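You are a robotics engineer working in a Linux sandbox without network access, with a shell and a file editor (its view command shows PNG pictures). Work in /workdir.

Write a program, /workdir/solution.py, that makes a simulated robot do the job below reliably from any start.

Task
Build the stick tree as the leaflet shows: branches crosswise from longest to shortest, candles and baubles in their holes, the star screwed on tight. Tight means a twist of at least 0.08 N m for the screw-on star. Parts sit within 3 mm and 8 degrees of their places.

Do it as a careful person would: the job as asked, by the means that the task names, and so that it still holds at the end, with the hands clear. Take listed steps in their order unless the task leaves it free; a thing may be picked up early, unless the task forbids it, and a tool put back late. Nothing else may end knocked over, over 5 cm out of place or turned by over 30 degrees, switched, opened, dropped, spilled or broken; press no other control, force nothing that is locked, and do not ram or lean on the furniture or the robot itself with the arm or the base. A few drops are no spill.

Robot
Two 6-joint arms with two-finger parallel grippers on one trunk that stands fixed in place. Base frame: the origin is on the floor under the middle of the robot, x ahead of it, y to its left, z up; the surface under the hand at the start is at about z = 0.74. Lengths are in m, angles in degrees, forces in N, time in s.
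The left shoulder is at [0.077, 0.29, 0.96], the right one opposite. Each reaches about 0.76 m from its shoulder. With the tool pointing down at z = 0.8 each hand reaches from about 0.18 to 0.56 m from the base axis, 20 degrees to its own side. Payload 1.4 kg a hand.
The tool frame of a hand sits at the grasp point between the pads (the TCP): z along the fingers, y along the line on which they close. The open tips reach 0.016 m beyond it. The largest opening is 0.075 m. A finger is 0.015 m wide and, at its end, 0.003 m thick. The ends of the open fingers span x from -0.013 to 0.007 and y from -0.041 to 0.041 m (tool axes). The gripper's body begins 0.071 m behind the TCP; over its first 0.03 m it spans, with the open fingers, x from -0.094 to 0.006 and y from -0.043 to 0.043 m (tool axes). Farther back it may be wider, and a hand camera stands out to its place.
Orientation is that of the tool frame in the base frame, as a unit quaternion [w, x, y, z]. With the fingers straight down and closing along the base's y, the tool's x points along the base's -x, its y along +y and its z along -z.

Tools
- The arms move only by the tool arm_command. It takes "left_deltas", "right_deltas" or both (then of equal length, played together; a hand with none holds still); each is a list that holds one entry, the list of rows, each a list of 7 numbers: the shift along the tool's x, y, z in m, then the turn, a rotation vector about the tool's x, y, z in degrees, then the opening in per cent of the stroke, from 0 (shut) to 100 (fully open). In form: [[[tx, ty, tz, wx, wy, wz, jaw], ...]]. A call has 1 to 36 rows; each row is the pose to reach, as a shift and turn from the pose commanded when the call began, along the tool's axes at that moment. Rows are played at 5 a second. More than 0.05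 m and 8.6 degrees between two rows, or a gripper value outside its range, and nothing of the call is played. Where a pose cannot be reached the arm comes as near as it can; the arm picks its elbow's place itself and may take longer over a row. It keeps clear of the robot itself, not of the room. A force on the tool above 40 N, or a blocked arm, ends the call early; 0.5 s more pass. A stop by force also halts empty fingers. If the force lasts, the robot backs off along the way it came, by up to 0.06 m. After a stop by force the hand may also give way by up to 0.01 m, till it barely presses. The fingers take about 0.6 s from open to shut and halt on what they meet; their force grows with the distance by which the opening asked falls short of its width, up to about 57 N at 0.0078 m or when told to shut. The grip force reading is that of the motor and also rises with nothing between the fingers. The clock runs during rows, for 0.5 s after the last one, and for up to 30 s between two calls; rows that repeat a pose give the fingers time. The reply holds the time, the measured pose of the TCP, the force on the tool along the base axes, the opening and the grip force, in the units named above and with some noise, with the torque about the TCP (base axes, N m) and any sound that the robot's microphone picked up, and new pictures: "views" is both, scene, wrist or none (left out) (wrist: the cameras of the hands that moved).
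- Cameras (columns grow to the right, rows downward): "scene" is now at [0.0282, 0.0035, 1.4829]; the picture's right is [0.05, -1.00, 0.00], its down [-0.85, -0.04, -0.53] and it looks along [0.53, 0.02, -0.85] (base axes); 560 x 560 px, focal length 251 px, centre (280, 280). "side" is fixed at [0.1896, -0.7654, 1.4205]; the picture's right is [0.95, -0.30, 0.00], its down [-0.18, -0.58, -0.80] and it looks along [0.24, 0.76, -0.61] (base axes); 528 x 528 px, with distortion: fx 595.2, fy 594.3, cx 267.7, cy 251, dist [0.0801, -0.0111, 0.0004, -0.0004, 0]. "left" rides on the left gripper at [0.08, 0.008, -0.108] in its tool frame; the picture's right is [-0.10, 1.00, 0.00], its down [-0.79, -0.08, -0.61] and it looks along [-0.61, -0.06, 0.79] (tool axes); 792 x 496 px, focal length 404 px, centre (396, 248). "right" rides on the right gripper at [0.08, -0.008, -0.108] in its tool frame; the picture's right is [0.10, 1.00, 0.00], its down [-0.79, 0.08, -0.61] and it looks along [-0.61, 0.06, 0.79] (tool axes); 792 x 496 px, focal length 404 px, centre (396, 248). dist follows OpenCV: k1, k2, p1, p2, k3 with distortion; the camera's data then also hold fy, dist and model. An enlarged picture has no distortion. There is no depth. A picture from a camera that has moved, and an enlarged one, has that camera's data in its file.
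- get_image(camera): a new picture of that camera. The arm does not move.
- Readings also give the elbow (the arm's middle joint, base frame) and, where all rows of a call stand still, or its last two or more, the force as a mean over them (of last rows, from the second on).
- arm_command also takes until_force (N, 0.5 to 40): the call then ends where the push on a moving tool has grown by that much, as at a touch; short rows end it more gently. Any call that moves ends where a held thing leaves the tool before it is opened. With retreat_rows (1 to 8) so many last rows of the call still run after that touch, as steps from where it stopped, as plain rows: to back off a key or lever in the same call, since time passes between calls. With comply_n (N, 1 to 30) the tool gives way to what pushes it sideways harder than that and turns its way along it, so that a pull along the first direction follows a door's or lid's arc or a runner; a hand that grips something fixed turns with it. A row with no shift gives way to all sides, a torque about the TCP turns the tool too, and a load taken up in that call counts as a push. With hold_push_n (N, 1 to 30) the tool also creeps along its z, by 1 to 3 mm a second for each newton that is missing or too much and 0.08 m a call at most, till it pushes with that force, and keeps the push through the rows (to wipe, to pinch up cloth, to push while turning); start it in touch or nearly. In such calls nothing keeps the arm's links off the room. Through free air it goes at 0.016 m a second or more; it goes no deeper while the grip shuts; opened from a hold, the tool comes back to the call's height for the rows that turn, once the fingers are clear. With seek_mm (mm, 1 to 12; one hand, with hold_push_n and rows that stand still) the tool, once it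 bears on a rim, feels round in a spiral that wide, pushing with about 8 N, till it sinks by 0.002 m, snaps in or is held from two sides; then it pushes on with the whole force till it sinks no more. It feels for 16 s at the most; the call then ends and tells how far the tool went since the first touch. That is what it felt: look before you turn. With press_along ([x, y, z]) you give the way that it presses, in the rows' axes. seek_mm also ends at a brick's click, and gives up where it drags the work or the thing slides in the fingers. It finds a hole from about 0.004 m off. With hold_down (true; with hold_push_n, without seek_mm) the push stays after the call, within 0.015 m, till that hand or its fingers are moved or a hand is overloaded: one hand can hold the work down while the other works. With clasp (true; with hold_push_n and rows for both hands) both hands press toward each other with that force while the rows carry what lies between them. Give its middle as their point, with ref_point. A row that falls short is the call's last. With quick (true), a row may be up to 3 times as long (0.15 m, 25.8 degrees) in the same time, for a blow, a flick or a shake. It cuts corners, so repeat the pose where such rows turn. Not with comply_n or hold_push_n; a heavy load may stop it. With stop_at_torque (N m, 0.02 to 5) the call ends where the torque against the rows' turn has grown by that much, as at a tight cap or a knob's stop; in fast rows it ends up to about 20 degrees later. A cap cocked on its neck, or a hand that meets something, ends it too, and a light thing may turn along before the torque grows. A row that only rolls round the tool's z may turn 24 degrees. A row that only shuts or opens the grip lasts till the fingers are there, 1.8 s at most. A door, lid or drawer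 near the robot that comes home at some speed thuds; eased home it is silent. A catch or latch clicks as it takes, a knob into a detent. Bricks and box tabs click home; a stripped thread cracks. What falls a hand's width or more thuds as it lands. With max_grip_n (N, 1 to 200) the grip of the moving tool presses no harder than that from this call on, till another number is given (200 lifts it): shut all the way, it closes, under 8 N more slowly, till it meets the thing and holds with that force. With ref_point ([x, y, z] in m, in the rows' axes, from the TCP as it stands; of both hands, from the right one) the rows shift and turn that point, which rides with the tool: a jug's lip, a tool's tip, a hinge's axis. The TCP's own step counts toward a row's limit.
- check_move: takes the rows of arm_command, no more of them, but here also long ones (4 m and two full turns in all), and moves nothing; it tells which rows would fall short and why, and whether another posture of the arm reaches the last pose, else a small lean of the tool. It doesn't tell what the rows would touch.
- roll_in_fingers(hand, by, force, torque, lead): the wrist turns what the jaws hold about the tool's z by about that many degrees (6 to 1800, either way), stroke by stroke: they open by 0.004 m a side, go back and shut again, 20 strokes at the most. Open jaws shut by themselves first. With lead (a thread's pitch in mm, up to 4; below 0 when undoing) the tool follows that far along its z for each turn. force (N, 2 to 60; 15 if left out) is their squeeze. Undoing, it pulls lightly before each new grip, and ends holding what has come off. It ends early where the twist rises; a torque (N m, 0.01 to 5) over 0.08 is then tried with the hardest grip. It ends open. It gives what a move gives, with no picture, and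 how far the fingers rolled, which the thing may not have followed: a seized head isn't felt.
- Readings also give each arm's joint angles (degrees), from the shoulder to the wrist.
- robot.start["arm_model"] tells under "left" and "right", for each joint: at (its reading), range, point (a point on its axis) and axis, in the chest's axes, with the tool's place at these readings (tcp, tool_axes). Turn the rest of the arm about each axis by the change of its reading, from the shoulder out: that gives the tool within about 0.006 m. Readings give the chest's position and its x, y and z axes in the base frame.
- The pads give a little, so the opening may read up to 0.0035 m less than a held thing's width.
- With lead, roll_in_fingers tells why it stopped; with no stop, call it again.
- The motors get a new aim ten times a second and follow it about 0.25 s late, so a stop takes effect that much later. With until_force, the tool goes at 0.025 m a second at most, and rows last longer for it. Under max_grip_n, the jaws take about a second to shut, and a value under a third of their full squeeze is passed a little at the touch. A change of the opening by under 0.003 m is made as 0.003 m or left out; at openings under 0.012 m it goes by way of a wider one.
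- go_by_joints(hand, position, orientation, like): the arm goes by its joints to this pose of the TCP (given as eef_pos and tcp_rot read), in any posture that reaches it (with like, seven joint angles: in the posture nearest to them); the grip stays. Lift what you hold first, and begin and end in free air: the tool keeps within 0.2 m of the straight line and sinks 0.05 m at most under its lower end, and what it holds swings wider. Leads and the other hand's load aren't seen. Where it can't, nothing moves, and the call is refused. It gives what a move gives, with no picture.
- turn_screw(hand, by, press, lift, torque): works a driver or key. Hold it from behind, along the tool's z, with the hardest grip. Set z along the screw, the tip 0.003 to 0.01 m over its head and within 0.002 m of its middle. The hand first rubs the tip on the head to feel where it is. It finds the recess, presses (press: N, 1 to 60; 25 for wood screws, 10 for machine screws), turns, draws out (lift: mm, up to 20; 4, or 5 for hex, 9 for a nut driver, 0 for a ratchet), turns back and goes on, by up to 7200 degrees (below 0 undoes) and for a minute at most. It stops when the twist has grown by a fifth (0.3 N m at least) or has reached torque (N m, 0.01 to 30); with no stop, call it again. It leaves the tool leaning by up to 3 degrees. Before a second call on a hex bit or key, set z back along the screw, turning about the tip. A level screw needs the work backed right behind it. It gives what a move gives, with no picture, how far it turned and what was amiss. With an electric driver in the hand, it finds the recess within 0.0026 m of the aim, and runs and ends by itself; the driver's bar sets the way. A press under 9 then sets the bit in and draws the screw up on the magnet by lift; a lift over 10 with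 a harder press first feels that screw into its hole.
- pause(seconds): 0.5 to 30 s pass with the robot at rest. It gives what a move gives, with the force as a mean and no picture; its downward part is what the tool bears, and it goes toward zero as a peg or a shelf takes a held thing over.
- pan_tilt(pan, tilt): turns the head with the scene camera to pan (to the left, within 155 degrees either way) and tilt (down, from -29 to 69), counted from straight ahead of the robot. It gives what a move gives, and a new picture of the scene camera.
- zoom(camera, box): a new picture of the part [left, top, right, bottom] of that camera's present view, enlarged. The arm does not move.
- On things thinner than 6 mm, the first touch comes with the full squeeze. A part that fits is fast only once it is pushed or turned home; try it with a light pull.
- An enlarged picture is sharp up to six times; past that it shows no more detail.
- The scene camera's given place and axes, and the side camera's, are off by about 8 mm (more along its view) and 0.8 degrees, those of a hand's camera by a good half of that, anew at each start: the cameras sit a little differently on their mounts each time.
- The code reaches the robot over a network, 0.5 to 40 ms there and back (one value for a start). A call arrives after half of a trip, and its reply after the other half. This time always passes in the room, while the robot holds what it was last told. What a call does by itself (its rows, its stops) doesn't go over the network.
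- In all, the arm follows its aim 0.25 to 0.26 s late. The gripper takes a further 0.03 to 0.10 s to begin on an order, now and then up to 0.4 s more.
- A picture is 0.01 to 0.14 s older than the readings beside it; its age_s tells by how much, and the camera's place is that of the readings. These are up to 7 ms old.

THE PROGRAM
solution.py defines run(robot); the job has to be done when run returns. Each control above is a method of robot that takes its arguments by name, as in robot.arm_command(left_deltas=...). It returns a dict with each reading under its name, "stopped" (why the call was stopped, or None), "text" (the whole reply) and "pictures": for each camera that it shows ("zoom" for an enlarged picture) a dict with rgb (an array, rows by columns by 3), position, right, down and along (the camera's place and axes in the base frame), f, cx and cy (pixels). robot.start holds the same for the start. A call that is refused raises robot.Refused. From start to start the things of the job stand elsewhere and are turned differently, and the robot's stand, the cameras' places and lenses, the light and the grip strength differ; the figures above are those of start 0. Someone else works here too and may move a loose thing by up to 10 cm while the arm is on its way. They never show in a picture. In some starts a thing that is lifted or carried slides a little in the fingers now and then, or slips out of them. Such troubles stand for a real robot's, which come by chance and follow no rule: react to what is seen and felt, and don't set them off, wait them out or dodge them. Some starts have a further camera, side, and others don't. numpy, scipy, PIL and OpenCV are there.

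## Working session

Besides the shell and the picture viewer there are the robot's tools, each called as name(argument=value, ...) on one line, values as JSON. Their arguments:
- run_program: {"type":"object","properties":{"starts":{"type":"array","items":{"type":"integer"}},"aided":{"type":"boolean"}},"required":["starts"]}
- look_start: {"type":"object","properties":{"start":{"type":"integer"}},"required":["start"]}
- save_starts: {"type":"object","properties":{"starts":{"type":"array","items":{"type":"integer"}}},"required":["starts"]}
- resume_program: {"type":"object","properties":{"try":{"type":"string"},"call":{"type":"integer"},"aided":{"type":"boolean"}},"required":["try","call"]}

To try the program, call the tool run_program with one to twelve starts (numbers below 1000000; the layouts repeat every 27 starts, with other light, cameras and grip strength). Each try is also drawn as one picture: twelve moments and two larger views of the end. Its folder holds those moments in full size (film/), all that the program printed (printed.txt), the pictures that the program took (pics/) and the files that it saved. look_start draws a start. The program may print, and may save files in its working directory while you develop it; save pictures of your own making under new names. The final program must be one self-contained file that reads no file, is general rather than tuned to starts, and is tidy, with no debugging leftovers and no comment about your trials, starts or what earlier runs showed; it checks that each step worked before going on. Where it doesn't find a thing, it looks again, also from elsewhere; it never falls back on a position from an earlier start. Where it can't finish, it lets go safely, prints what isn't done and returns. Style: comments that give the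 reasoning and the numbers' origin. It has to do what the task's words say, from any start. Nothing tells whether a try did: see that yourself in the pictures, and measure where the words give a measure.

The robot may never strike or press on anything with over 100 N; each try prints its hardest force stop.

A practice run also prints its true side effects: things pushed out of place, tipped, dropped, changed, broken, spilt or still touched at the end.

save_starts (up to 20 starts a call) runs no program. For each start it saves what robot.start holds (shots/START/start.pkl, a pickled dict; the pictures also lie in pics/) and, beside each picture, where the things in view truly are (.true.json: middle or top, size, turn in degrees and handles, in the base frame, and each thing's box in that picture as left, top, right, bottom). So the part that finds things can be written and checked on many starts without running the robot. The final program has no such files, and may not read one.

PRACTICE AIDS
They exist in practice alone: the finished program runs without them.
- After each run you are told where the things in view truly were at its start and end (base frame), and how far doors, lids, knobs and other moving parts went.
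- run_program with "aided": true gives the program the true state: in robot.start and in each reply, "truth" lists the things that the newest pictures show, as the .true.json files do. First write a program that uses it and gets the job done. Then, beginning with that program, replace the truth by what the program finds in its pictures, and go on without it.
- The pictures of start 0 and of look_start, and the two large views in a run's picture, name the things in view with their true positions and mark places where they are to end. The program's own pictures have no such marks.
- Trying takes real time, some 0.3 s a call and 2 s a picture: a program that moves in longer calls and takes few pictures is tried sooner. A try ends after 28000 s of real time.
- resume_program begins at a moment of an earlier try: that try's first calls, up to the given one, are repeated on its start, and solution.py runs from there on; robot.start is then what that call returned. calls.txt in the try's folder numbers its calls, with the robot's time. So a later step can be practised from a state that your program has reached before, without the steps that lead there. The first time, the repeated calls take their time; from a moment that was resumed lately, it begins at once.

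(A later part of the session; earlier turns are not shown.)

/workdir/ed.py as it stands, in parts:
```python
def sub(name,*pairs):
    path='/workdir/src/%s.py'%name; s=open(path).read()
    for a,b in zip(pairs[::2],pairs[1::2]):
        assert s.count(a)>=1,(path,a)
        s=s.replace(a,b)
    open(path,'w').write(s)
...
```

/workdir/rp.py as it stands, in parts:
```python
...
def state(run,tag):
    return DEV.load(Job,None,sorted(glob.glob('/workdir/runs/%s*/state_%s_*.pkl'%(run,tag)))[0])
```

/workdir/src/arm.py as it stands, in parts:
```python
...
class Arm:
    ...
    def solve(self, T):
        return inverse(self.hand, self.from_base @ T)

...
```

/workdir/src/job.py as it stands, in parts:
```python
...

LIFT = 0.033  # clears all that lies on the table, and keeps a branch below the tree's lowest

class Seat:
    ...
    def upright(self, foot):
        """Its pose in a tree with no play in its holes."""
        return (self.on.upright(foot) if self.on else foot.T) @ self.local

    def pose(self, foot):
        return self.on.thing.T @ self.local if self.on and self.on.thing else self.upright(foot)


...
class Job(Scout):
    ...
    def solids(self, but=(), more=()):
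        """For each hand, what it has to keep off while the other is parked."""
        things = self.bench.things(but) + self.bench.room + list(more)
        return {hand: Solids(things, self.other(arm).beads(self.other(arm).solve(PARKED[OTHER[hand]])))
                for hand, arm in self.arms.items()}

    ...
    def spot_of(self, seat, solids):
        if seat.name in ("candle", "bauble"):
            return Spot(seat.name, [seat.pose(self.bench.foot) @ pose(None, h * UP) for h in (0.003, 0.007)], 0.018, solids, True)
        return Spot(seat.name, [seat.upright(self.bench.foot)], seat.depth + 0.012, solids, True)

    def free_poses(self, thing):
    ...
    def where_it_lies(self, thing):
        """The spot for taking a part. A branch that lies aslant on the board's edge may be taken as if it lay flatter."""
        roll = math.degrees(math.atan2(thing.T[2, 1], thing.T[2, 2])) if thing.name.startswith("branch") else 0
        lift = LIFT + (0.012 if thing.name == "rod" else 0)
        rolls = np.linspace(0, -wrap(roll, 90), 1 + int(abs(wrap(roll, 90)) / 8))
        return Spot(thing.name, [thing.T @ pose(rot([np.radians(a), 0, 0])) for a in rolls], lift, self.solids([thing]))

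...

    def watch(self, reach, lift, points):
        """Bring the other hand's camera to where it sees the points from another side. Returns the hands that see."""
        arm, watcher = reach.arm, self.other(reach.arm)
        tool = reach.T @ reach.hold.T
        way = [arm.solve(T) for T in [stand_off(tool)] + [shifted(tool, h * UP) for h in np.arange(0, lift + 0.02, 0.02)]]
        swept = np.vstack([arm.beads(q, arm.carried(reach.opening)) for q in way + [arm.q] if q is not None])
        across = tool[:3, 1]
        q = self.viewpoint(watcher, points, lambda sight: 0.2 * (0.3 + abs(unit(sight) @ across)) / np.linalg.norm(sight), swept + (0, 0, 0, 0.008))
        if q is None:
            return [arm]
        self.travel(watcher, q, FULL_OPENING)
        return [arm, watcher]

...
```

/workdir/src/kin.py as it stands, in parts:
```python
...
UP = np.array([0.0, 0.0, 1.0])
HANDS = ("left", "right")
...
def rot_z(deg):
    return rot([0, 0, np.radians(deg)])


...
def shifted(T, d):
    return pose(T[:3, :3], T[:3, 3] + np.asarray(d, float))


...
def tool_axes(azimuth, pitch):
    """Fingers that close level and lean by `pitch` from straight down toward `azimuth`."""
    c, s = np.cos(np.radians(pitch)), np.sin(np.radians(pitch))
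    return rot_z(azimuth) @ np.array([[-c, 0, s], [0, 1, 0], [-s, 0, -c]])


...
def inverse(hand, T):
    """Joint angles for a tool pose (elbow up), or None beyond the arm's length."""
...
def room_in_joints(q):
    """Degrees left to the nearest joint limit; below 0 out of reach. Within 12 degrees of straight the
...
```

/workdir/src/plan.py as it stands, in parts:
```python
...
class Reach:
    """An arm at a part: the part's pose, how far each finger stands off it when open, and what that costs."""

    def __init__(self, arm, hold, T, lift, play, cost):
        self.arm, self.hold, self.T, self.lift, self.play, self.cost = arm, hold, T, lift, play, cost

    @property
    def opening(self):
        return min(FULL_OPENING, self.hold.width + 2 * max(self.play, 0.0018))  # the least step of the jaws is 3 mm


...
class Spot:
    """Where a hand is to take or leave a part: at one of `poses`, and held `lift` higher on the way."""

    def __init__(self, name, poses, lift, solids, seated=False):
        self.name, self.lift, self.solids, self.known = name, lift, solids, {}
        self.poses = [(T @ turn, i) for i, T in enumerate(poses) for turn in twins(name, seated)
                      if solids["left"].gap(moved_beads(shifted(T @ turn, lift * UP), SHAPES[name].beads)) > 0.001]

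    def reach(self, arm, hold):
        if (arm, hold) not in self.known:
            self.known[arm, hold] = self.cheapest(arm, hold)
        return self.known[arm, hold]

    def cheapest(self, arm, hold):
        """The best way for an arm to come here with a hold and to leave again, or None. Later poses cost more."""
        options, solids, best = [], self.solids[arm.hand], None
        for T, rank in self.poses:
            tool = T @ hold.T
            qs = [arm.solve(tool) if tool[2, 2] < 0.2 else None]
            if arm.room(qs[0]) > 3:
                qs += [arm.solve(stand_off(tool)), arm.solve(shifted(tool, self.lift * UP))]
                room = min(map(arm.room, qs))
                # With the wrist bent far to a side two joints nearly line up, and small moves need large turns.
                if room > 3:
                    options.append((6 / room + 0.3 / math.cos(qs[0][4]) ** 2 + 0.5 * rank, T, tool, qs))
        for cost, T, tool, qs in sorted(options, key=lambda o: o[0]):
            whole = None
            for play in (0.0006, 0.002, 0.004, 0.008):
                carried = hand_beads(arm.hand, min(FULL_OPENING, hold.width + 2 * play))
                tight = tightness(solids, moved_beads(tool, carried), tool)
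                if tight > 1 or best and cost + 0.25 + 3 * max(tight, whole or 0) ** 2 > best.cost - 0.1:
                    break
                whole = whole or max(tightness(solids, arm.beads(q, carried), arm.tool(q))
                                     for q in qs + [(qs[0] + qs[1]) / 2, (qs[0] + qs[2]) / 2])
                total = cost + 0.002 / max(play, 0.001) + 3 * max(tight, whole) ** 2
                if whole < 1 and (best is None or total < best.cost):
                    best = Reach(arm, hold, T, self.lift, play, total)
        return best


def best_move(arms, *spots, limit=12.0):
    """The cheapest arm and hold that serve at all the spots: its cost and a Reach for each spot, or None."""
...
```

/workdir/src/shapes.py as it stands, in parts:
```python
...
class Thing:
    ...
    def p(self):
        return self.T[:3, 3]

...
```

```bash
cd /workdir; cat src/survey.py; cat rp.py t34.py src/x6.py src/x4.py src/devlog.py
```

```text
# ---------------------------------------------------------------- finding the parts

BOARD_TOP = 0.749  # the task gives the table at 0.74; the arms' calibration takes up any difference


def stitched(pictures):
    """Enlarged pictures from one camera as one picture, blended where they overlap."""
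    f = pictures[0]["f"]
    spans = np.array([[-p["cx"], -p["cy"], p["rgb"].shape[1] - p["cx"], p["rgb"].shape[0] - p["cy"]]
                      for p in pictures]) * [[f / p["f"]] for p in pictures]
    corner = spans[:, :2].min(0)
    size = tuple(int(v) for v in spans[:, 2:].max(0) - corner)
    total = np.zeros((size[1], size[0], 4), np.float32)
    for picture, span in zip(pictures, spans):
        ramps = [np.minimum(np.arange(1, n + 1), np.arange(n, 0, -1)) for n in picture["rgb"].shape[:2]]
        weight = np.outer(*ramps).astype(np.float32)[..., None]
        k = f / picture["f"]
        move = np.column_stack([k * np.eye(2), span[:2] - corner + (k - 1) / 2])
        total += cv2.warpAffine(np.dstack([picture["rgb"] * weight, weight]), move, size)
    rgb = np.rint(total[..., :3] / np.maximum(total[..., 3:], 1e-6)).astype(np.uint8)
    return dict(pictures[0], rgb=rgb, cx=-corner[0], cy=-corner[1])


def patches(mask, least):
    """The pixels (column, row) of each connected patch with at least so many, largest first."""
    count, labels, stats, _ = cv2.connectedComponentsWithStats(mask.astype(np.uint8))
    found = []
    for i in sorted(range(1, count), key=lambda i: -stats[i, 4]):
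        x, y, w, h, area = stats[i]
        if area >= least:
            found.append(np.argwhere(labels[y:y + h, x:x + w] == i)[:, ::-1] + (x, y))
    return found


def silhouettes(view, things, grow=0):
    """The pixels that the things cover."""
    mask = np.zeros(view.rgb.shape[:2], np.uint8)
    for thing in things:
        for corners in thing.shape.corners:
            uv, depth = view.project(apply(thing.T, corners))
            if depth.min() > 0.02:
                cv2.fillConvexPoly(mask, cv2.convexHull(np.rint(uv).astype(np.int32)), 1)
    return cv2.dilate(mask, np.ones((2 * grow + 1,) * 2, np.uint8)) > 0


def agreement(traces):
    """The share of all the traces' points that lie on a clear colour step."""
    weights = [t.weight.sum() for t in traces]
    return float(np.dot(weights, [t.agreement() for t in traces]) / max(sum(weights), 8))


def best_fit(views, guesses, others, search, keep=3):
    """The guess that suits the views best once it is fitted, with its agreement."""
    if len(guesses) > keep:
        def promise(guess):
            traces = [Trace(view, guess, others, max(4, view.pixels(search / 2, guess.p)), 5) for view in views]
            return sum(t.weight.sum() * t.best_shift(1)[1] for t in traces if t.n) / max(8, sum(t.weight.sum() for t in traces))
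        guesses = sorted(guesses, key=promise, reverse=True)[:keep]
    scores = []
    for guess in guesses:
        before, pairs = guess.T, [(view, guess) for view in views]
        scores.append(agreement(fit(pairs, others, search, (3, 2, 1.2), 5)) - 0.006 * surprise(guess, before))
    return guesses[int(np.argmax(scores))], max(scores)


def find_foot(view):
    """The foot's pose from the red patch that comes nearest to its plate's size, or None."""
    found = []
    for pixels in patches(paint_match(view.soft, "red") > 0.5, 100):
        (x, y), sides, angle = cv2.minAreaRect(view.on_level(pixels, BOARD_TOP + 0.018)[:, :2].astype(np.float32))
        found.append((abs(np.array(sides) - 0.118).max(), pose(rot_z(wrap(angle, 90)), (x, y, BOARD_TOP))))
    misfit, T = min(found, key=lambda f: f[0], default=(1, None))
    return T if misfit < 0.025 else None


class Bench:
    """All that is known of the table: what is fixed, the loose parts and the parts that are built in."""

    def __init__(self, frame):
        self.frame = frame
        self.fixed = fixtures(frame)
        self.room = [surroundings(frame), robot_stand()]
        self.foot = part("foot", frame.copy(), None)
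        self.loose, self.built = [], []
        # Ways through free air keep over the height of a lying part, in case one is not known.
        self.carpet = Thing(Shape().box((1.2, 3.0), -0.3, BRANCH_HEIGHT, (0.385, 0)), frame)

    def things(self, but=()):
        return [t for t in self.fixed + [self.foot] + self.built + self.loose if not any(t is b for b in but)]

    def floor(self, p):
        """The height of the board or table under a point."""
        x, y, _ = apply(inv(self.frame), p)
        return BOARD_TOP if -0.170 < x < 0.149 and abs(y) < 0.4 else BOARD_TOP - BOARD_HEIGHT

    def on_floor(self, view, uv, height):
        """Where a sight line is `height` above the board or table."""
        return view.on_level(uv, self.floor(view.on_level(uv, BOARD_TOP + height)) + height)

    def on_table(self, p):
        x, y, _ = apply(inv(self.frame), p)
        return -0.26 < x < 0.45 and abs(y) < 0.75 and not (x > 0.26 and -0.03 < y < 0.43)  # not on the leaflet

    def rack_holes(self):
        """Poses of an ornament in each hole of the racks."""
        return [rack.T @ pose(None, (0, y, RACK_HEIGHT - STEM_LENGTH))
                for rack in self.fixed if rack.name == "rack" for y in RACK_HOLES]

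    def unexplained(self, view, mask, least, covers):
        """Patches in a mask, of at least `least` square metres, that no known thing accounts for."""
        found = []
        for pixels in patches(mask & ~silhouettes(view, [t for t in self.things() if t.name != "board"], 2), 12):
            p = view.on_level(pixels.mean(0), BOARD_TOP + 0.01)
            area = len(pixels) * (np.linalg.norm(p - view.camera.p) / view.f) ** 2
            ahead = (p - view.camera.p) @ view.camera.T[:3, 2] > 0
            if ahead and area > least and self.on_table(p) and not hidden(view.camera.p, p[None], covers, 0)[0]:
                found.append((pixels, area))
        return found

    def branch_guesses(self, view, names, covers):
        """For each square hole in green, and each green patch, the branches that could lie there."""
        for pixels, _ in self.unexplained(view, paint_match(view.soft, "green") > 0.5, 4e-4, covers):
            mask = np.zeros(view.rgb.shape[:2], np.uint8)
            mask[pixels[:, 1], pixels[:, 0]] = 1
            filled = np.zeros_like(mask)
            cv2.drawContours(filled, cv2.findContours(mask, cv2.RETR_EXTERNAL, cv2.CHAIN_APPROX_SIMPLE)[0], -1, 1, -1)
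            scale = view.f / np.linalg.norm(view.on_level(pixels.mean(0), BOARD_TOP) - view.camera.p)
            dark = (filled > 0) & (view.soft[..., 1] < 0.5 * np.percentile(view.soft[mask > 0, 1], 70))
            holes = [h.mean(0) for h in patches(dark, 6e-5 * scale ** 2) if np.ptp(h, axis=0).max() < 0.024 * scale]
            for seed, height in [(h, BRANCH_HEIGHT) for h in holes] + [(pixels.mean(0), 0.013)]:
                # Its heading is the one along which a strip stays green farthest to both sides.
                p = view.on_level(seed, BOARD_TOP + height)
                yaws, steps = np.radians(np.arange(0, 180, 1.5)), np.arange(-0.14, 0.1401, 0.002)
                along = np.column_stack([np.cos(yaws), np.sin(yaws), 0 * yaws])[:, None, None]
                strip = p + along * steps[:, None, None] + np.cross(UP, along) * np.array([-0.009, 0.009])[:, None]
                uv = np.clip(np.rint(view.project(strip)[0]).astype(int), 0, view.size - 1)
                green = filled[uv[..., 1], uv[..., 0]].all(2)
                reach = np.array([side[:, len(steps) // 2:].cumprod(1).sum(1) for side in (green, green[:, ::-1])])
                best = np.flatnonzero(reach.sum(0) >= reach.sum(0).max() - 2)
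                yaw = np.degrees(np.angle(np.exp(2j * yaws[best]).sum()) / 2)
                lengths = 0.004 * reach[:, best].max(1) - 0.006
                rolls = (0,) if height == BRANCH_HEIGHT else (0, np.pi / 2)
                yield [part(name, pose(rot_z(yaw) @ rot([roll, 0, 0]), (*p[:2], BOARD_TOP + 0.009)))
                       for name in names for roll in rolls if abs(SHAPES[name].length - lengths).min() < 0.02]

    def guesses(self, view, kind, names, covers):
        """Groups of poses, each group for one place where a part of this kind may be."""
        if kind == "branch":
            yield from self.branch_guesses(view, names, covers)
        elif kind == "rod":
            yield [part(kind, self.fixed[0].T.copy(), SEATED)]
        elif kind == "candle":
            yield from ([part(kind, T, SEATED)] for T in self.rack_holes())
        elif kind == "bauble":
            for pixels, area in self.unexplained(view, paint_match(view.soft, "red") > 0.5, 0.8e-4, covers):
                if area < 6e-4:
                    p = self.on_floor(view, pixels.mean(0), BALL_CENTRE)
                    yield [part(kind, pose(None, p - BALL_CENTRE * UP))]
        elif kind == "star":
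            # In bright light the star is as pale as the wood, but always yellower than what is round it.
            yellow = np.clip(view.soft[..., :2].min(2) - view.soft[..., 2], 0, 255).astype(np.uint8)
            mask = yellow > cv2.medianBlur(yellow, 2 * int(0.08 * view.f) + 1) + 22.0
            for pixels, area in self.unexplained(view, mask, 4e-4, covers):
                p = self.on_floor(view, pixels.mean(0), 0.010) - 0.004 * UP
                turns = [rot_z(yaw) @ LYING @ rot_z(90) for yaw in range(0, 360, 12)]
                if area < 25e-4:
                    yield [part(kind, pose(R, p - 0.032 * R[:, 2])) for R in turns]

    def find_tree(self, view, covers):
        """Follow the foot, with all that is built on it, if it has been pushed."""
        tries = []
        for search in (0.004, 0.03, 0.11):
            foot = self.foot.copy(((search, search, 0.0001), (0.02, 0.02, 5)))
            riders = [Thing(t.shape, t.T.copy(), carrier=foot) for t in self.built]
            tries.append((agreement(fit([(view, foot)], riders + self.fixed + covers, search, (5, 3, 2, 1.2), 5)), foot.T))
            if tries[-1][0] > 0.7:
                break
        score, T = max(tries, key=lambda t: t[0])
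        if score > 0.45 and (gap(T, self.foot.T)[0] > 0.002 or gap(T, self.foot.T)[1] > 2):
            for thing in self.built:
                thing.T, thing.doubt = T @ inv(self.foot.T) @ thing.T, TOUCHED
            self.foot.T, self.foot.doubt = T, SLID

    def look_over(self, view, wanted, covers):
        """Bring the parts up to date from a view. `wanted` names all that should lie about."""
        covers = covers + self.room[1:]
        self.find_tree(view, covers)
        for thing in list(self.loose):
            trace, = fit([(view, thing.copy(NUDGED))], self.things([thing]) + covers, 0, (1.5,), 5)
            if trace.n > 0.4 * trace.expected > 0 and trace.agreement() < 0.7:
                self.loose.remove(thing)
        for kind in ("branch", "star", "bauble", "candle", "rod"):
            for _ in range(2):  # a part that lies against another shows better once that one is known
                missing = [name for name in self.missing(wanted) if name.startswith(kind)]
                groups = self.guesses(view, kind, sorted(set(missing)), covers) if missing else ()
                found = [best_fit([view], group, self.things() + covers, 0.004, 4) for group in groups if group]
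                for thing, score in sorted(found, key=lambda f: -f[1]):
                    if score > 0.45 and thing.name in missing and not self.taken(thing):
                        thing.score = score
                        self.loose.append(thing)
                        missing.remove(thing.name)

    def missing(self, wanted):
        return list((Counter(wanted) - Counter(t.name for t in self.loose)).elements())

    def taken(self, thing):
        """Whether another part already fills this one's middle."""
        middle = np.append(apply(thing.T, thing.shape.beads[:, :3].mean(0)), 0)[None]
        return bool(self.loose + self.built) and Solids(self.loose + self.built).gap(middle) < 0.001
"""replay helpers: a fake robot that answers picture calls from a log"""
from dv import *
import types
load_src('head','kin','shapes','fit','parts','body','survey','eye','arm','rig','plan','scout','job','devlog',g=globals())
DEV.out=sys.stdout
def P(p): return dict(p,rgb=p['rgb'])
def zooms(L,n):
    Z=[]
    for e in [x for x in L if x[0]<=n and x[1]!='note'][::-1]:
        if e[1]=='zoom': Z.insert(0,P(e[3]['pictures']['zoom']))
        elif Z: break
    return stitched(Z)
def state(run,tag):
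    return DEV.load(Job,None,sorted(glob.glob('/workdir/runs/%s*/state_%s_*.pkl'%(run,tag)))[0])
from rp import *
import time
job=state(sys.argv[1],'tree')
for i in range(9,17):
    seat=job.seats[i]; things=[t for t in job.bench.loose if t.name==seat.name]; t0=time.time()
    goal=job.spot_of(seat,job.solids(things)); m=best_move(job.arms.values(),goal)
    print(i,seat.name,seat.pose(job.bench.foot)[:3,3].round(3),m and ('%.1f'%m[0],m[1].arm.hand,m[1].play,(m[1].T@m[1].hold.T)[:3,2].round(2)),[ (lambda m:m and round(m[0],1))(best_move(job.arms.values(),goal,job.where_it_lies(t))) for t in things],'%.1f s'%(time.time()-t0))
def run(robot):
    robot = DEV.log = _Log(robot)
    job = DEV.load(Job, robot, '/workdir/runs/015_start12/state_tree_330.pkl')
    for i in (11, 10, 12, 9, 15, 14, 16):
        try:
            job.fill(job.seats[i])
            DEV.save(job, 'seat%d' % i)
        except Trouble as trouble:
            print('FAILED', i, trouble)
def run(robot):
    robot = DEV.log = _Log(robot)
    job = Job(robot)
    job.wake()
    DEV.save(job, 'awake')
    try:
        for seat in job.seats[:9]:
            job.fill(seat)
            DEV.save(job, seat.name.replace(' ', ''))
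        job.survey()
        DEV.save(job, 'tree')
    except Trouble as trouble:
        print('FAILED', trouble)
import pickle as _pk, time as _tm
class _Log:
    """Development only: keeps every call and reply."""
    def __init__(s, robot):
        s._r = robot; s.start = robot.start; s.Refused = robot.Refused; s.n = 0
        s.f = open('log.pkl', 'wb'); s._w('start', {}, robot.start)
    def _w(s, name, kw, r, wall=0):
        r = dict(r); P = {}
        for c, p in (r.get('pictures') or {}).items():
            p = dict(p); p['jpg'] = cv2.imencode('.png', p.pop('rgb'), [cv2.IMWRITE_PNG_COMPRESSION, 1])[1].tobytes(); P[c] = p
        r['pictures'] = P; r['wall'] = wall; r['cpu'] = _tm.process_time()
        _pk.dump((s.n, name, kw, r), s.f); s.f.flush()
    def note(s, tag, **kw):
        _pk.dump((s.n, 'note', dict(kw, tag=tag), {}), s.f); s.f.flush()
    def __getattr__(s, name):
        fn = getattr(s._r, name)
        def call(**kw):
            t = _tm.time(); r = fn(**kw); s.n += 1; s._w(name, kw, r, _tm.time() - t); return r
        return call
np.set_printoptions(precision=4, suppress=True, linewidth=170)
class _Dev:
    log = None; k = 0; out = None
    def say(s, *a):
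        if s.out is None: s.out = open('dev.txt', 'w')
        print('[%d]' % (s.log.n if s.log else 0), *a, file=s.out, flush=True)
    def look(s, rig, views, traces):
        rec = []
        for v in views:
            pts = []
            for t in traces:
                if t.view is v and t.n:
                    uv = v.project(apply(t.thing.T, t.local))[0]; pts.append(np.column_stack([uv, (t.trust > 0.2) & (abs(t.misfit()[0]) < 1.5)]).astype(np.float32))
            rec.append((v.camera.name, np.vstack(pts) if pts else np.zeros((0, 3)), v.camera.T.copy()))
        things = {id(t.thing): t.thing for t in traces if t.n}
        if s.log: s.log.note('look', views=rec, things=[(t.name, t.T.copy(), t.seen, t.score) for t in things.values()])
    def save(s, job, tag):
        def th(t): return None if t is None else (t.name, t.T, t.doubt, {k: v for k, v in t.__dict__.items() if k not in ('shape', 'carrier')})
        A = {h: {k: (th(v) if k == 'held' else v) for k, v in a.__dict__.items()} for h, a in job.arms.items()}
        st = dict(arms=A, frame=job.bench.frame, foot=th(job.bench.foot), loose=[th(t) for t in job.bench.loose], built=[th(t) for t in job.bench.built], head=th(job.head), lens=job.head_lens, extra={}, seats=[None if x.thing is None else job.bench.built.index(x.thing) for x in job.seats])
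        _pk.dump(st, open('state_%s_%d.pkl' % (tag, s.log.n + s.base), 'wb')); s.say('saved', tag, s.log.n + s.base)
    base = 0
    def load(s, cls, robot, path):
        st = _pk.load(open(path, 'rb')); job = cls.__new__(cls); job.robot = robot; job.rng = np.random.default_rng(2); s.base = int(path.split('_')[-1][:-4])
        def th(x):
            if x is None: return None
            t = Thing(SHAPES.get(x[0]), x[1]); t.__dict__.update(x[3]); return t
        job.arms = {}
        for h, d in st['arms'].items():
            a = Arm.__new__(Arm); a.__dict__.update(d); a.held = th(d['held']); job.arms[h] = a
        job.bench = Bench(st['frame']); job.bench.foot = th(st['foot']); job.bench.loose = [th(t) for t in st['loose']]; job.bench.built = [th(t) for t in st['built']]
        job.head = th(st['head']); job.head_lens = st['lens']; job.seats = leaflet()
        for x, i in zip(job.seats, st.get('seats', range(len(job.bench.built)))): x.thing = None if i is None else job.bench.built[i]
        return job
DEV = _Dev()
```

```bash
cd /workdir; cat src/arm.py; sed -n 1,154p src/kin.py | grep -n "def \|^[A-Z_]* =" ; ls runs/017_start12 runs/017_start12/film
```

```text
# ---------------------------------------------------------------- where an arm truly is

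# The readings miss the true hand by degrees. Pictures of known things show that this model leaves about
# 0.4 mm: its terms, with the mean and spread that they have before the first picture.
OFFSET, SAG, LASH, BASE, MOUNT = (slice(6 * i, 6 * i + 6) for i in range(5))
MODEL_MEAN = np.concatenate([
    np.radians([0, 0.25, -0.1, 0, 0, 0]),                      # zero of each joint
    np.radians([0, 0.04, 0.02, 0.62, 1.0, 0.3]),               # its give for each N m of weight
    np.radians([-0.17, -0.06, -0.02, -0.04, -0.07, -0.06]),    # half its backlash
    np.zeros(3), np.radians([0, -0.9, 0]),                     # the shoulder's place and tilt
    [0.0001, -0.0005, -0.0003], np.zeros(3)])                  # the camera on the hand, beyond its fit to the fingers
MODEL_SPREAD = np.concatenate([
    np.radians([1.0, 0.6, 0.7, 2.2, 2.0, 2.5]), np.radians([0.001, 0.03, 0.06, 0.2, 0.5, 0.3]),
    np.radians([0.02, 0.02, 0.02, 0.02, 0.03, 0.02]), [0.011, 0.008, 0.003], np.radians([0.2, 0.4, 0.01]),
    [0.0003] * 3, np.radians([0.1] * 3)])
UNMODELLED = np.radians([0.035, 0.02, 0.02, 0.04, 0.05, 0.05])
# A joint comes to rest behind its command. The terms of that lag in degrees, as fitted to some hundred moves,
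# and their spread from one robot to the next.
LAG_MEAN, LAG_SPREAD = np.radians([
    ([0.34, 0.26, 0.84, 0.49, 0.49, 0.54], [0.08, 0.15, 0.15, 0.1, 0.1, 0.1]),      # friction
    ([0, 0.096, 0, 0.45, 1.3, 0], [0.001, 0.015, 0.02, 0.1, 0.3, 0.001]),           # more of it for each N m of weight
    ([0, 0.03, 0.08, 0.055, 0.1, 0.06], [0.01, 0.02, 0.03, 0.03, 0.03, 0.03]),      # and for each degree of the last row
    ([0, -0.1, 0.49, 0, 0, 0], [0.03, 0.1, 0.15, 0.08, 0.05, 0.05]),                # a bias
    ([0, 0, 0.057, 0, -0.2, 0], [0.001, 0.015, 0.03, 0.1, 0.2, 0.001]),             # more of it for each N m
    ([0] * 6, [0.08, 0.12, 0.15, 0.12, 0.1, 0.1]),                                  # what holds only here, going up
    ([0] * 6, [0.08, 0.12, 0.15, 0.12, 0.1, 0.1]),                                  # and going down
]).transpose(1, 0, 2).reshape(2, -1)
NEARBY = slice(30, 42)
SCATTER = np.array([0.0007] * 3 + [0.0014] * 3)  # m and radians by which the same command lands differently each time
STIFFNESS = np.array([80, 80, 80, 10, 10, 10])  # N m for each radian that a joint lies behind its command
DENSITY = 550  # of wood, for the weight of what is held


def read_pose(reply, hand):
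    w, x, y, z = reply[hand + "_tcp_rot"]
    return pose(Rotation.from_quat([x, y, z, w]).as_matrix(), reply[hand + "_eef_pos"])


def nearest_angles(hand, T, q):
    """Joint angles that suit both a pose, read to 0.05 mm and 0.04 degrees, and angles read to 0.03 degrees."""
    weight = np.array([10, 10, 10, 0.7, 0.7, 0.7])
    A = jacobian(hand, q) * weight[:, None]
    return q + np.linalg.solve(A.T @ A + np.eye(6), A.T @ (weight * difference(T, forward(hand, q))))


def read_angles(reply, hand):
    a = reply[hand + "_joint angles"]  # of seven joints; the third is not there
    q = (-SIDE[hand] * a[0], a[1], 90 - a[3], a[4] - 90, SIDE[hand] * (a[5] - 90), SIDE[hand] * a[6])
    return nearest_angles(hand, read_pose(reply, hand), np.radians(q))


def weight_on_joints(hand, q):
    """The torque (N m) of the links' rough weights about each joint."""
    T, points, axes = chain(hand, q)
    torque = np.zeros(6)
    for mass, centre, joints in ((1.0, (points[1] + points[2]) / 2, 2), (1.6, 0.45 * points[2] + 0.55 * points[3], 3),
                                 (0.5, points[4], 4), (0.8, apply(T, (-0.04, 0, -0.11)), 6)):
        lever = centre - points[:joints]
        torque[:joints] += 9.81 * mass * (lever[:, 0] * axes[:joints, 1] - lever[:, 1] * axes[:joints, 0])
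    return torque


def spread_at(point):
    """Turns a shift and a turn about the origin into the shift at `point` and that turn."""
    M = np.eye(6)
    M[:3, 3:] = cross(np.eye(3), point).T
    return M


class Arm:
    """One arm: its motors' angles, and the model that tells from them where the hand truly is."""

    def __init__(self, hand, start):
        self.hand = hand
        self.read = read_angles(start, hand)
        self.aim, self.adrift = self.read.copy(), True  # the commanded angles, and whether they are only roughly known
        self.lash = np.zeros(6)  # -1 to 1: the side of its backlash at which each joint lies
        self.lag, self.lag_doubt = LAG_MEAN.copy(), np.diag(LAG_SPREAD ** 2)
        self.opening = self.jaw = FULL_OPENING  # as measured and as commanded
        self.camera_mount = self.told_mount = inv(read_pose(start, hand)) @ told_pose(start["pictures"][hand])
        self.model, self.doubt = MODEL_MEAN.copy(), np.diag(MODEL_SPREAD ** 2)
        self.shoulder = np.array([SHOULDER_X, SIDE[hand] * SHOULDER_Y, SHOULDER_Z])
        self.held = self.grip = None  # a part in the fingers, and its pose in the tool's frame
        self.adopt()

    def adopt(self):
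        base, mount = self.model[BASE], self.model[MOUNT]
        self.base = shifted(turned(np.eye(4), base[3:], self.shoulder), base[:3])
        self.from_base = inv(self.base)
        self.mount = self.camera_mount @ pose(rot(mount[3:]), mount[:3])

    def error(self, q, lash=0.0):
        return self.model[OFFSET] + self.model[SAG] * weight_on_joints(self.hand, q) + self.model[LASH] * lash

    @property
    def q(self):
        """The true joint angles; all plans are made in these."""
        return self.read + self.error(self.read, self.lash)

    def motors(self, q):
        return q - self.error(q - self.model[OFFSET])

    def lag_terms(self, going, q, step):
        weight, speed = weight_on_joints(self.hand, q), np.minimum(np.degrees(abs(step)), 3)
        terms = going, going * abs(weight), going * speed, 1, weight, going > 0, going < 0
        return np.hstack([np.diag(term * np.ones(6)) for term in terms])

    def lead(self, going, q, step=0.0):
        """How far the command has to lead each joint to move it down (-1) or up (1), or to let it rest (0)."""
        lead = self.lag_terms(going, q, step) @ self.lag
        if self.held:
            T, points, axes = chain(self.hand, q)
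            centre = apply(T @ self.grip, self.held.shape.bounds[0])
            lead += 9.81 * DENSITY * self.held.shape.volume * cross(axes, centre - points)[:, 2] / STIFFNESS
        return lead

    def scatter(self, q):
        """The covariance with which the joints' commands land."""
        spread = np.linalg.pinv(jacobian(self.hand, q), 0.01) * SCATTER
        return spread @ spread.T + np.radians(0.05) ** 2 * np.eye(6)

    def learn_lag(self, going, way, step):
        """A Kalman step from where the joints came to rest after a way through free air, `way` radians long."""
        keep = np.ones(len(self.lag))
        keep[NEARBY] = math.exp(-0.03 - way)
        self.lag *= keep
        self.lag_doubt = np.outer(keep, keep) * self.lag_doubt + np.diag((1 - keep ** 2) * LAG_SPREAD ** 2)
        q, moving = self.q, going != 0
        H = self.lag_terms(going, q, step)[moving]
        news = (self.aim - self.read - self.lead(going, q, step))[moving]
        spread = H @ self.lag_doubt @ H.T + self.scatter(q)[np.ix_(moving, moving)]
        if news @ np.linalg.solve(spread, news) < 40:  # else the hand has met something
            gain = self.lag_doubt @ H.T @ np.linalg.inv(spread)
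            self.lag, self.lag_doubt = self.lag + gain @ news, self.lag_doubt - gain @ H @ self.lag_doubt

    def tool(self, q=None):
        return self.base @ forward(self.hand, self.q if q is None else q)

    def solve(self, T):
        return inverse(self.hand, self.from_base @ T)

    def room(self, q):
        return -90.0 if q is None else room_in_joints(q - self.model[OFFSET])

    def carried(self, opening=None, held=True):
        """The beads of the hand, and of what it holds, in the tool's frame."""
        beads = hand_beads(self.hand, self.opening if opening is None else opening)
        return np.vstack([beads, moved_beads(self.grip, self.held.shape.beads)]) if held and self.held else beads

    def beads(self, q=None, carried=None):
        return moved_beads(self.base, arm_beads(self.hand, self.q if q is None else q,
                                                self.carried() if carried is None else carried))

    def moved(self, path, read):
        """Follow the backlash along the way that the motors went."""
        for a, b in zip([self.read] + path, path + [read]):
            self.lash = np.clip(self.lash - (b - a) / np.minimum(self.model[LASH], -2e-4), -1, 1)
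        self.read = read

    def camera_terms(self):
        """The camera's pose, its change with the model's terms, and the spread that the model leaves."""
        q = self.q
        tool = self.tool(q)
        T = tool @ self.mount
        joints = spread_at(T[:3, 3] - tool[:3, 3]) @ jacobian(self.hand, q)
        H = np.hstack([joints, joints * weight_on_joints(self.hand, self.read), joints * self.lash,
                       spread_at(T[:3, 3] - self.shoulder), np.kron(np.eye(2), T[:3, :3])])
        return T, H, joints * UNMODELLED ** 2 @ joints.T + np.diag([1e-4 ** 2] * 3 + [2e-4 ** 2] * 3)

    def camera(self):
        T, H, rest = self.camera_terms()
        return Thing(None, T, H @ self.doubt @ H.T + rest, self.hand)

    def learn(self, camera):
        """A Kalman step from a fitted camera. The fit began with this model's doubt, which is taken out again."""
        T, H, rest = self.camera_terms()
        before = H @ self.doubt @ H.T + rest
        gain = self.doubt @ H.T @ np.linalg.inv(before)
        self.model = self.model + gain @ difference(camera.T, T)
        self.doubt = self.doubt - gain @ (before - camera.covariance) @ gain.T
        self.adopt()
3:UP = np.array([0.0, 0.0, 1.0])
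4:HANDS = ("left", "right")
5:SIDE = {"left": 1.0, "right": -1.0}
6:OTHER = {"left": "right", "right": "left"}
9:def unit(v):
14:def cross(a, b):
20:def rot(vec):
25:def rotvec(R):
29:def rot_z(deg):
33:def pose(R=None, p=(0, 0, 0)):
41:def inv(T):
45:def apply(T, pts):
49:def shifted(T, d):
53:def turned(T, vec, about):
59:def gap(A, B):
65:def difference(A, B):
70:def blend(A, B, s):
74:def wrap(deg, period=360.0):
78:def heading(v):
82:def tool_axes(azimuth, pitch):
95:JOINT_LOW = np.radians([-148, -88, -85, -178, -88, -118])
96:JOINT_HIGH = np.radians([148, 118, 88, -2, 88, 118])
97:FOREARM_LENGTH = float(np.hypot(*FOREARM))
98:FOREARM_RISE = float(np.arctan2(FOREARM[1], FOREARM[0]))
101:def chain(hand, q):
115:def forward(hand, q):
119:def inverse(hand, T):
142:def room_in_joints(q):
151:def jacobian(hand, q):
runs/017_start12:
calls.txt
dev.txt
film
film.png
log.pkl
pics
printed.txt
solution.py
state_seat10_387.pkl
state_seat11_357.pkl
state_seat12_418.pkl
state_seat14_535.pkl
state_seat15_509.pkl
state_seat9_466.pkl

runs/017_start12/film:
00_529s.png
01_557s.png
02_587s.png
03_587s.png
04_620s.png
05_653s.png
06_688s.png
07_728s.png
08_767s.png
09_767s.png
10_809s.png
11_834s.png
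```

View /workdir/runs/017_start12/film.png

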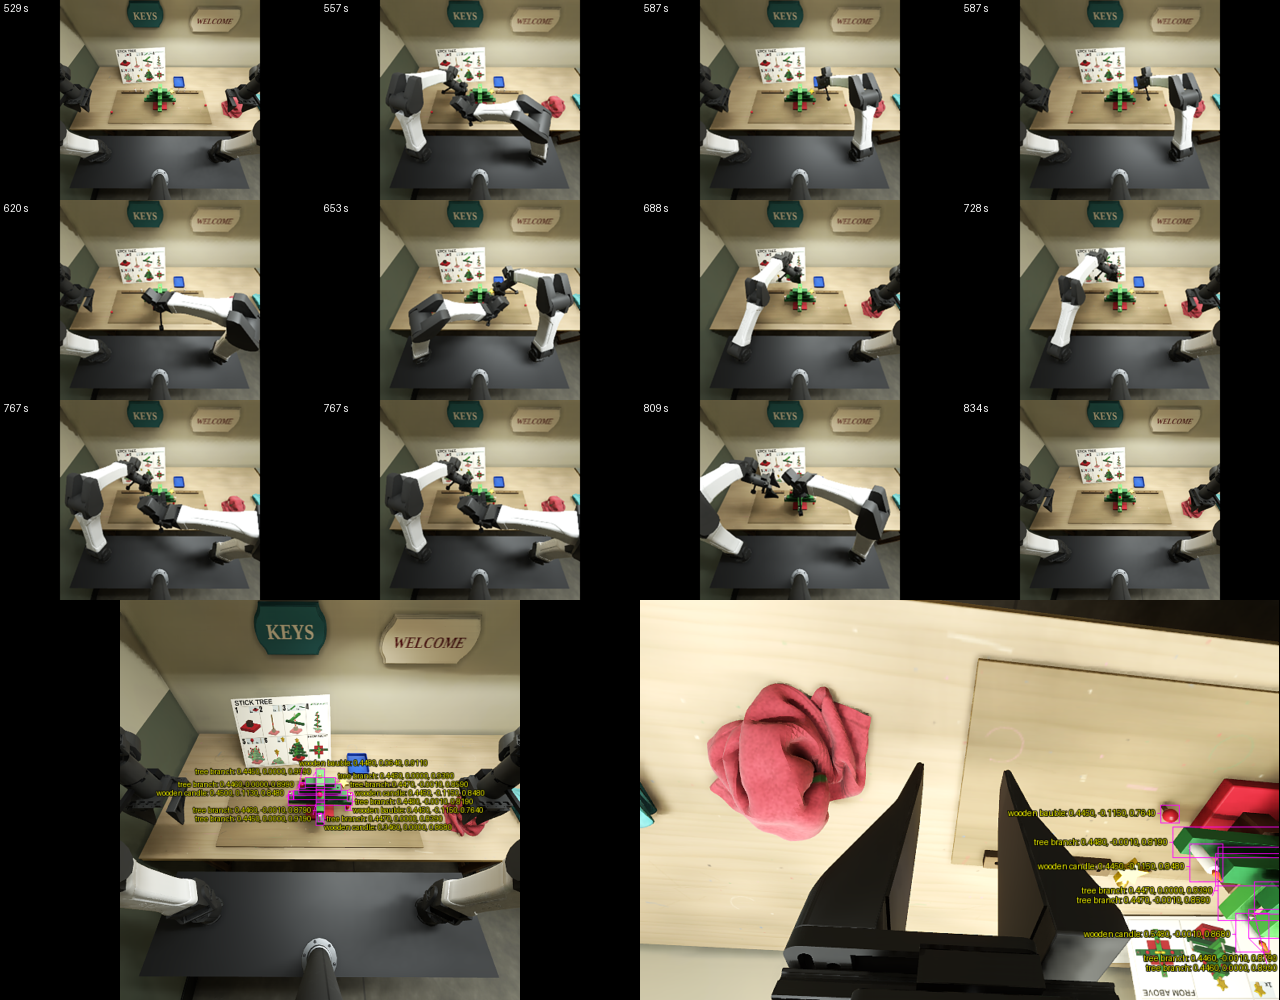

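```bash
cd /workdir
sed -n 45,154p src/kin.py; cat ed.py lk.py | head -60
```

```text
def apply(T, pts):
    return np.asarray(pts, float) @ T[:3, :3].T + T[:3, 3]


def shifted(T, d):
    return pose(T[:3, :3], T[:3, 3] + np.asarray(d, float))


def turned(T, vec, about):
    """T turned by a rotation vector (base axes, radians) about a point."""
    R = rot(vec)
    return pose(R @ T[:3, :3], about + R @ (T[:3, 3] - about))


def gap(A, B):
    """Distance (m) and angle (degrees) between two poses."""
    return (float(np.linalg.norm(A[:3, 3] - B[:3, 3])),
            float(np.degrees(np.linalg.norm(rotvec(A[:3, :3].T @ B[:3, :3])))))


def difference(A, B):
    """The shift and turn (base axes) that take pose B to pose A."""
    return np.concatenate([A[:3, 3] - B[:3, 3], rotvec(A[:3, :3] @ B[:3, :3].T)])


def blend(A, B, s):
    return pose(A[:3, :3] @ rot(s * rotvec(A[:3, :3].T @ B[:3, :3])), A[:3, 3] + s * (B[:3, 3] - A[:3, 3]))


def wrap(deg, period=360.0):
    return (deg + period / 2) % period - period / 2


def heading(v):
    return float(np.degrees(np.arctan2(v[1], v[0])))


def tool_axes(azimuth, pitch):
    """Fingers that close level and lean by `pitch` from straight down toward `azimuth`."""
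    c, s = np.cos(np.radians(pitch)), np.sin(np.radians(pitch))
    return rot_z(azimuth) @ np.array([[-c, 0, s], [0, 1, 0], [-s, 0, -c]])


# ---------------------------------------------------------------- the arms' geometry
# Link sizes from robot.start["arm_model"]. Joint angles are in radians and, for both arms alike,
# zero with the upper arm upright, the forearm level and the fingers straight down.

SHOULDER_X, SHOULDER_Y, SHOULDER_Z, SHOULDER_OUT = 0.06, 0.30, 0.96, 0.02
UPPER_ARM, FOREARM, WRIST = 0.264, (0.245, 0.060), 0.074
TCP_ASIDE, TCP_AHEAD = 0.044, 0.1663
JOINT_LOW = np.radians([-148, -88, -85, -178, -88, -118])
JOINT_HIGH = np.radians([148, 118, 88, -2, 88, 118])
FOREARM_LENGTH = float(np.hypot(*FOREARM))
FOREARM_RISE = float(np.arctan2(FOREARM[1], FOREARM[0]))


def chain(hand, q):
    """The tool's pose, and a point on and the direction of each joint's axis."""
    points, axes = np.empty((6, 3)), np.empty((6, 3))
    p, R = np.array([SHOULDER_X, SIDE[hand] * SHOULDER_Y, SHOULDER_Z]), np.eye(3)
    links = (((0, 0, 0), (0, 0, 1)), ((SHOULDER_OUT, 0, 0), (0, 1, 0)), ((0, 0, UPPER_ARM), (0, -1, 0)),
             ((FOREARM[0], 0, FOREARM[1]), (0, 1, 0)), ((0, 0, -WRIST), (1, 0, 0)), ((0, 0, 0), (0, 0, 1)))
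    for i, (step, axis) in enumerate(links):
        p = p + R @ step
        points[i], axes[i] = p, R @ axis
        R = R @ rot(np.multiply(axis, q[i]))
    T = pose(R @ np.diag([-1.0, 1.0, -1.0]), p + R @ (-TCP_ASIDE, 0, -TCP_AHEAD))
    return T, points, axes


def forward(hand, q):
    return chain(hand, q)[0]


def inverse(hand, T):
    """Joint angles for a tool pose (elbow up), or None beyond the arm's length."""
    x, z = T[:3, 0], T[:3, 2]
    w = T[:3, 3] - TCP_ASIDE * x - TCP_AHEAD * z - (SHOULDER_X, SIDE[hand] * SHOULDER_Y, SHOULDER_Z)
    q1 = math.atan2(w[1], w[0])
    c, s = math.cos(q1), math.sin(q1)
    z_out, z_side = c * z[0] + s * z[1], -s * z[0] + c * z[1]
    q5 = math.asin(max(-1.0, min(1.0, z_side)))
    lean = math.atan2(-z_out, -z[2])
    r = math.hypot(w[0], w[1]) - SHOULDER_OUT + WRIST * math.sin(lean)
    h = w[2] + WRIST * math.cos(lean)
    d = math.hypot(r, h)
    if not 0.06 < d < UPPER_ARM + FOREARM_LENGTH:
        return None
    at_shoulder = math.acos((UPPER_ARM ** 2 + d * d - FOREARM_LENGTH ** 2) / (2 * UPPER_ARM * d))
    at_elbow = math.acos((UPPER_ARM ** 2 + FOREARM_LENGTH ** 2 - d * d) / (2 * UPPER_ARM * FOREARM_LENGTH))
    q2 = math.atan2(r, h) - at_shoulder
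    q3 = at_elbow - math.pi / 2 - FOREARM_RISE
    ahead = np.array([c * math.cos(lean), s * math.cos(lean), -math.sin(lean)])
    q6 = math.atan2(x @ cross(z, ahead), -(x @ ahead))
    return np.array([q1, q2, q3, lean - q2 + q3, q5, q6])


def room_in_joints(q):
    """Degrees left to the nearest joint limit; below 0 out of reach. Within 12 degrees of straight the
    elbow has only 3 mm of reach in hand, so that counts as its limit."""
    if q is None:
        return -90.0
    straight = math.radians(78) - FOREARM_RISE - q[2]
    return math.degrees(min((q - JOINT_LOW).min(), (JOINT_HIGH - q).min(), straight))


def jacobian(hand, q):
    """Shift (rows 0-2) and turn (rows 3-5) of the tool in base axes for each joint."""
    T, points, axes = chain(hand, q)
    return np.vstack([cross(axes, T[:3, 3] - points).T, axes.T])
def sub(name,*pairs):
    path='/workdir/src/%s.py'%name; s=open(path).read()
    for a,b in zip(pairs[::2],pairs[1::2]):
        assert s.count(a)>=1,(path,a)
        s=s.replace(a,b)
    open(path,'w').write(s)
def cut(name,start,end,new):
    path='/workdir/src/%s.py'%name; s=open(path).read(); a=s.index(start); b=s.index(end,a+1) if end else len(s)
    open(path,'w').write(s[:a]+new+s[b:])
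"""lk.py RUN scale cols n[:cam[:x0,y0,x1,y1]] ...  overlay of the look that ended at call n (cam = index of view); prefix r = raw"""
from dv import *
load_src('head','kin','shapes','fit','parts','body','survey',g=globals())
L=load_log(sys.argv[1]); scale=float(sys.argv[2]); cols=int(sys.argv[3]); ims=[]
def look_pictures(L,n):
    i=[k for k,e in enumerate(L) if e[1]=='note' and e[2]['tag']=='look' and e[0]==n][0]; rec=L[i][2]; out=[]
    for name,pts,T in rec['views']:
        if name in HANDS: p=[e for e in L[:i] if name in (e[3].get('pictures') or {})][-1][3]['pictures'][name]; p=dict(p,rgb=p['rgb'])
        else:
            Z=[]
            for e in L[:i][::-1]:
                if e[1]=='zoom': Z.insert(0,dict(e[3]['pictures']['zoom'],rgb=e[3]['pictures']['zoom']['rgb']))
                elif Z: break
            p=stitched(Z)
        out.append((name,p,pts,T))
    return out,rec
for a in sys.argv[4:]:
    raw=a[0]=='r'; a=a.lstrip('r').split(':'); V,rec=look_pictures(L,int(a[0]))
    for k,(name,p,pts,T) in enumerate(V):
        if len(a)>1 and a[1] and int(a[1])!=k: continue
        box=list(map(int,a[2].split(','))) if len(a)>2 else [0,0,p['rgb'].shape[1],p['rgb'].shape[0]]
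        im=cv2.resize(p['rgb'][box[1]:box[3],box[0]:box[2]],None,fx=scale,fy=scale,interpolation=cv2.INTER_CUBIC if scale>1 else cv2.INTER_AREA).copy()
        for u,v,g in [] if raw else pts: cv2.circle(im,(int(((u-box[0]+.5)*scale-.5)*16),int(((v-box[1]+.5)*scale-.5)*16)),16,(0,255,255) if g else (255,0,255),-1,cv2.LINE_AA,4)
        cv2.putText(im,'%s %s'%(a[0],name),(4,16),0,0.55,(255,255,0),2); ims.append(im)
sheet(ims,cols=cols)
```

```bash
cd /workdir; export OMP_NUM_THREADS=1; cat > t40.py <<'E'
from rp import *
for fx,fy in ((.349,.05),(.399,-.1),(.399,0),(.449,-.05),(.449,0),(.499,-.05),(.499,0)):
    print('foot',fx,fy)
    for hand in HANDS:
        out=[]
        for pitch,flip in [(p,0) for p in (0,15,30,45,60,75,90,105)]+[(p,180) for p in (60,90)]:
            ok=[]
            for az in range(-180,180,5):
                R=tool_axes(az,pitch)@rot_z(flip)
                T=pose(R,np.array([fx,fy,1.018])-R@(-0.002,0,0.008))
                q=inverse(hand,T)
                if room_in_joints(q)>4 and abs(q[4])<np.radians(72): ok.append(az)
            runs=np.split(ok,np.flatnonzero(np.diff(ok)>5)+1) if ok else []
            out.append('%d%s:%s'%(pitch,'f' if flip else '',','.join('%d..%d'%(r[0],r[-1]) for r in runs)))
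        print('  ',hand,' '.join(out))
E
python3 t40.py
```

```text
foot 0.349 0.05
   left 0: 15:-95..15 30:-110..30 45:-115..30 60:-110..30 75:-95..15 90:-85..5 105: 60f:-115..-95,15..30 90f:
   right 0: 15: 30:-5..110 45:-15..115 60:-20..120 75:-5..110 90:0..100 105: 60f:-20..-10,110..120 90f:
foot 0.399 -0.1
   left 0: 15: 30:-55..-40 45:-105..5 60:-115..15 75:-110..10 90:-100..0 105:-60..-40 60f:-115..-110,10..20 90f:
   right 0: 15:-20..80 30:-40..100 45:-40..100 60:-40..100 75:-25..85 90:-15..75 105: 60f:-40..-25,85..105 90f:
foot 0.399 0
   left 0: 15: 30:-100..15 45:-110..25 60:-110..30 75:-100..15 90:-90..5 105: 60f:-115..-100,15..30 90f:
   right 0: 15: 30:-15..100 45:-25..110 60:-30..110 75:-15..100 90:-5..90 105: 60f:-30..-15,100..115 90f:
foot 0.449 -0.05
   left 0: 15: 30:-55..-30 45:-95..10 60:-105..20 75:-100..20 90:-95..10 105:-50..-35 60f:-110..-105,20..25 90f:
   right 0: 15: 30:-20..90 45:-35..100 60:-35..100 75:-25..90 90:-15..80 105: 60f:-40..-25,90..105 90f:
foot 0.449 0
   left 0: 15: 30:-80..5 45:-100..25 60:-105..30 75:-95..20 90:-85..10 105: 60f:-105..-100,20..30 90f:
   right 0: 15: 30:-5..80 45:-25..100 60:-30..105 75:-20..95 90:-10..85 105: 60f:-30..-20,100..105 90f:
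foot 0.499 -0.05
   left 0: 15: 30: 45:-75..0 60:-95..15 75:-100..25 90:-90..15 105:-75..0 60f:-100..-100,25..25 90f:
   right 0: 15: 30:-5..65 45:-30..90 60:-35..95 75:-30..90 90:-20..80 105: 60f:-40..-30,90..100 90f:
foot 0.499 0
   left 0: 15: 30: 45:-85..15 60:-95..30 75:-95..25 90:-85..15 105:-55..-15 60f:-100..-95,25..35 90f:
   right 0: 15: 30: 45:-15..85 60:-30..95 75:-25..95 90:-15..85 105:15..55 60f:-35..-25,95..100 90f:
```

```bash
cd /workdir; export OMP_NUM_THREADS=1; python3 - <<'E'
from ed import *
sub('plan','''    """An arm at a part: the part's pose, how far each finger stands off it when open, and what that costs."""

    def __init__(self, arm, hold, T, lift, play, cost):
        self.arm, self.hold, self.T, self.lift, self.play, self.cost = arm, hold, T, lift, play, cost
''','''    """An arm at a part: the part's pose, how far each finger stands off it when open, and what that costs."""

    def __init__(self, arm, hold, T, lift, play, cost):
        self.arm, self.hold, self.T, self.lift, self.play, self.cost = arm, hold, T, lift, play, cost
''',
'''    """Where a hand is to take or leave a part: at one of `poses`, and held `lift` higher on the way."""

    def __init__(self, name, poses, lift, solids, seated=False):
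        self.name, self.lift, self.solids, self.known = name, lift, solids, {}
''','''    """Where a hand is to take or leave a part: at one of `poses`, held `lift` higher on the way, and turned
    there clockwise by `swing` degrees."""

    def __init__(self, name, poses, lift, solids, seated=False, swing=0):
        self.name, self.lift, self.solids, self.swing, self.known = name, lift, solids, swing, {}
''',
'''                room = min(map(arm.room, qs))
''','''                qs += [arm.solve(T @ pose(rot_z(-a)) @ hold.T) for a in range(30, self.swing + 1, 30)]
                room = min(map(arm.room, qs))
''',
'''options.append((6 / room + 0.3 / math.cos(qs[0][4]) ** 2 + 0.5 * rank, T, tool, qs))''',
'''options.append((6 / room + 0.3 / math.cos(max(abs(qs[0][4]), abs(qs[-1][4]))) ** 2 + 0.5 * rank, T, tool, qs))''')
sub('job','''        return Spot(seat.name, [seat.upright(self.bench.foot)], seat.depth + 0.012, solids, True)
''','''        if seat.name == "star":
            return Spot(seat.name, [shifted(seat.upright(self.bench.foot), seat.depth * UP)], 0.012, solids, True, SWING)
        return Spot(seat.name, [seat.upright(self.bench.foot)], seat.depth + 0.012, solids, True)
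''',
'''LIFT = 0.033''','''SWING = 90  # the hand turns the star this far at a time; its tips and its faces take turns between the pads
LIFT = 0.033''',
'''    def watch(self, reach, lift, points):''','''    def watch(self, reach, lift, points, swing=0):''',
'''        swept = np.vstack(''','''        way += [arm.solve(reach.T @ pose(rot_z(-a)) @ reach.hold.T) for a in range(15, swing + 1, 15)]
        swept = np.vstack(''')
E
cat > t41.py <<'E'
from rp import *
import time
job=state('017','seat14')
job.bench.loose=[t for t in job.bench.loose]
print([(t.name,t.p.round(3)) for t in job.bench.loose])
seat=job.seats[17]; things=[t for t in job.bench.loose if t.name=='star']
goal=job.spot_of(seat,job.solids(things)); t0=time.time(); m=best_move(job.arms.values(),goal)
print(m[0],m[1].arm.hand,(m[1].T@m[1].hold.T)[:3,2],time.time()-t0)
for t in things:
    m=best_move(job.arms.values(),goal,job.where_it_lies(t)); print(m and (m[0],m[1].arm.hand,(m[1].T@m[1].hold.T)[:3,2]))
E
python3 t41.py; python3 lk.py 017 1 2 205
```

```text
[('bauble', array([ 0.438, -0.115,  0.748])), ('bauble', array([0.524, 0.029, 0.749]))]
1.795960184063302 left [ 0.8661 -0.0014 -0.4999] 0.05113053321838379
```

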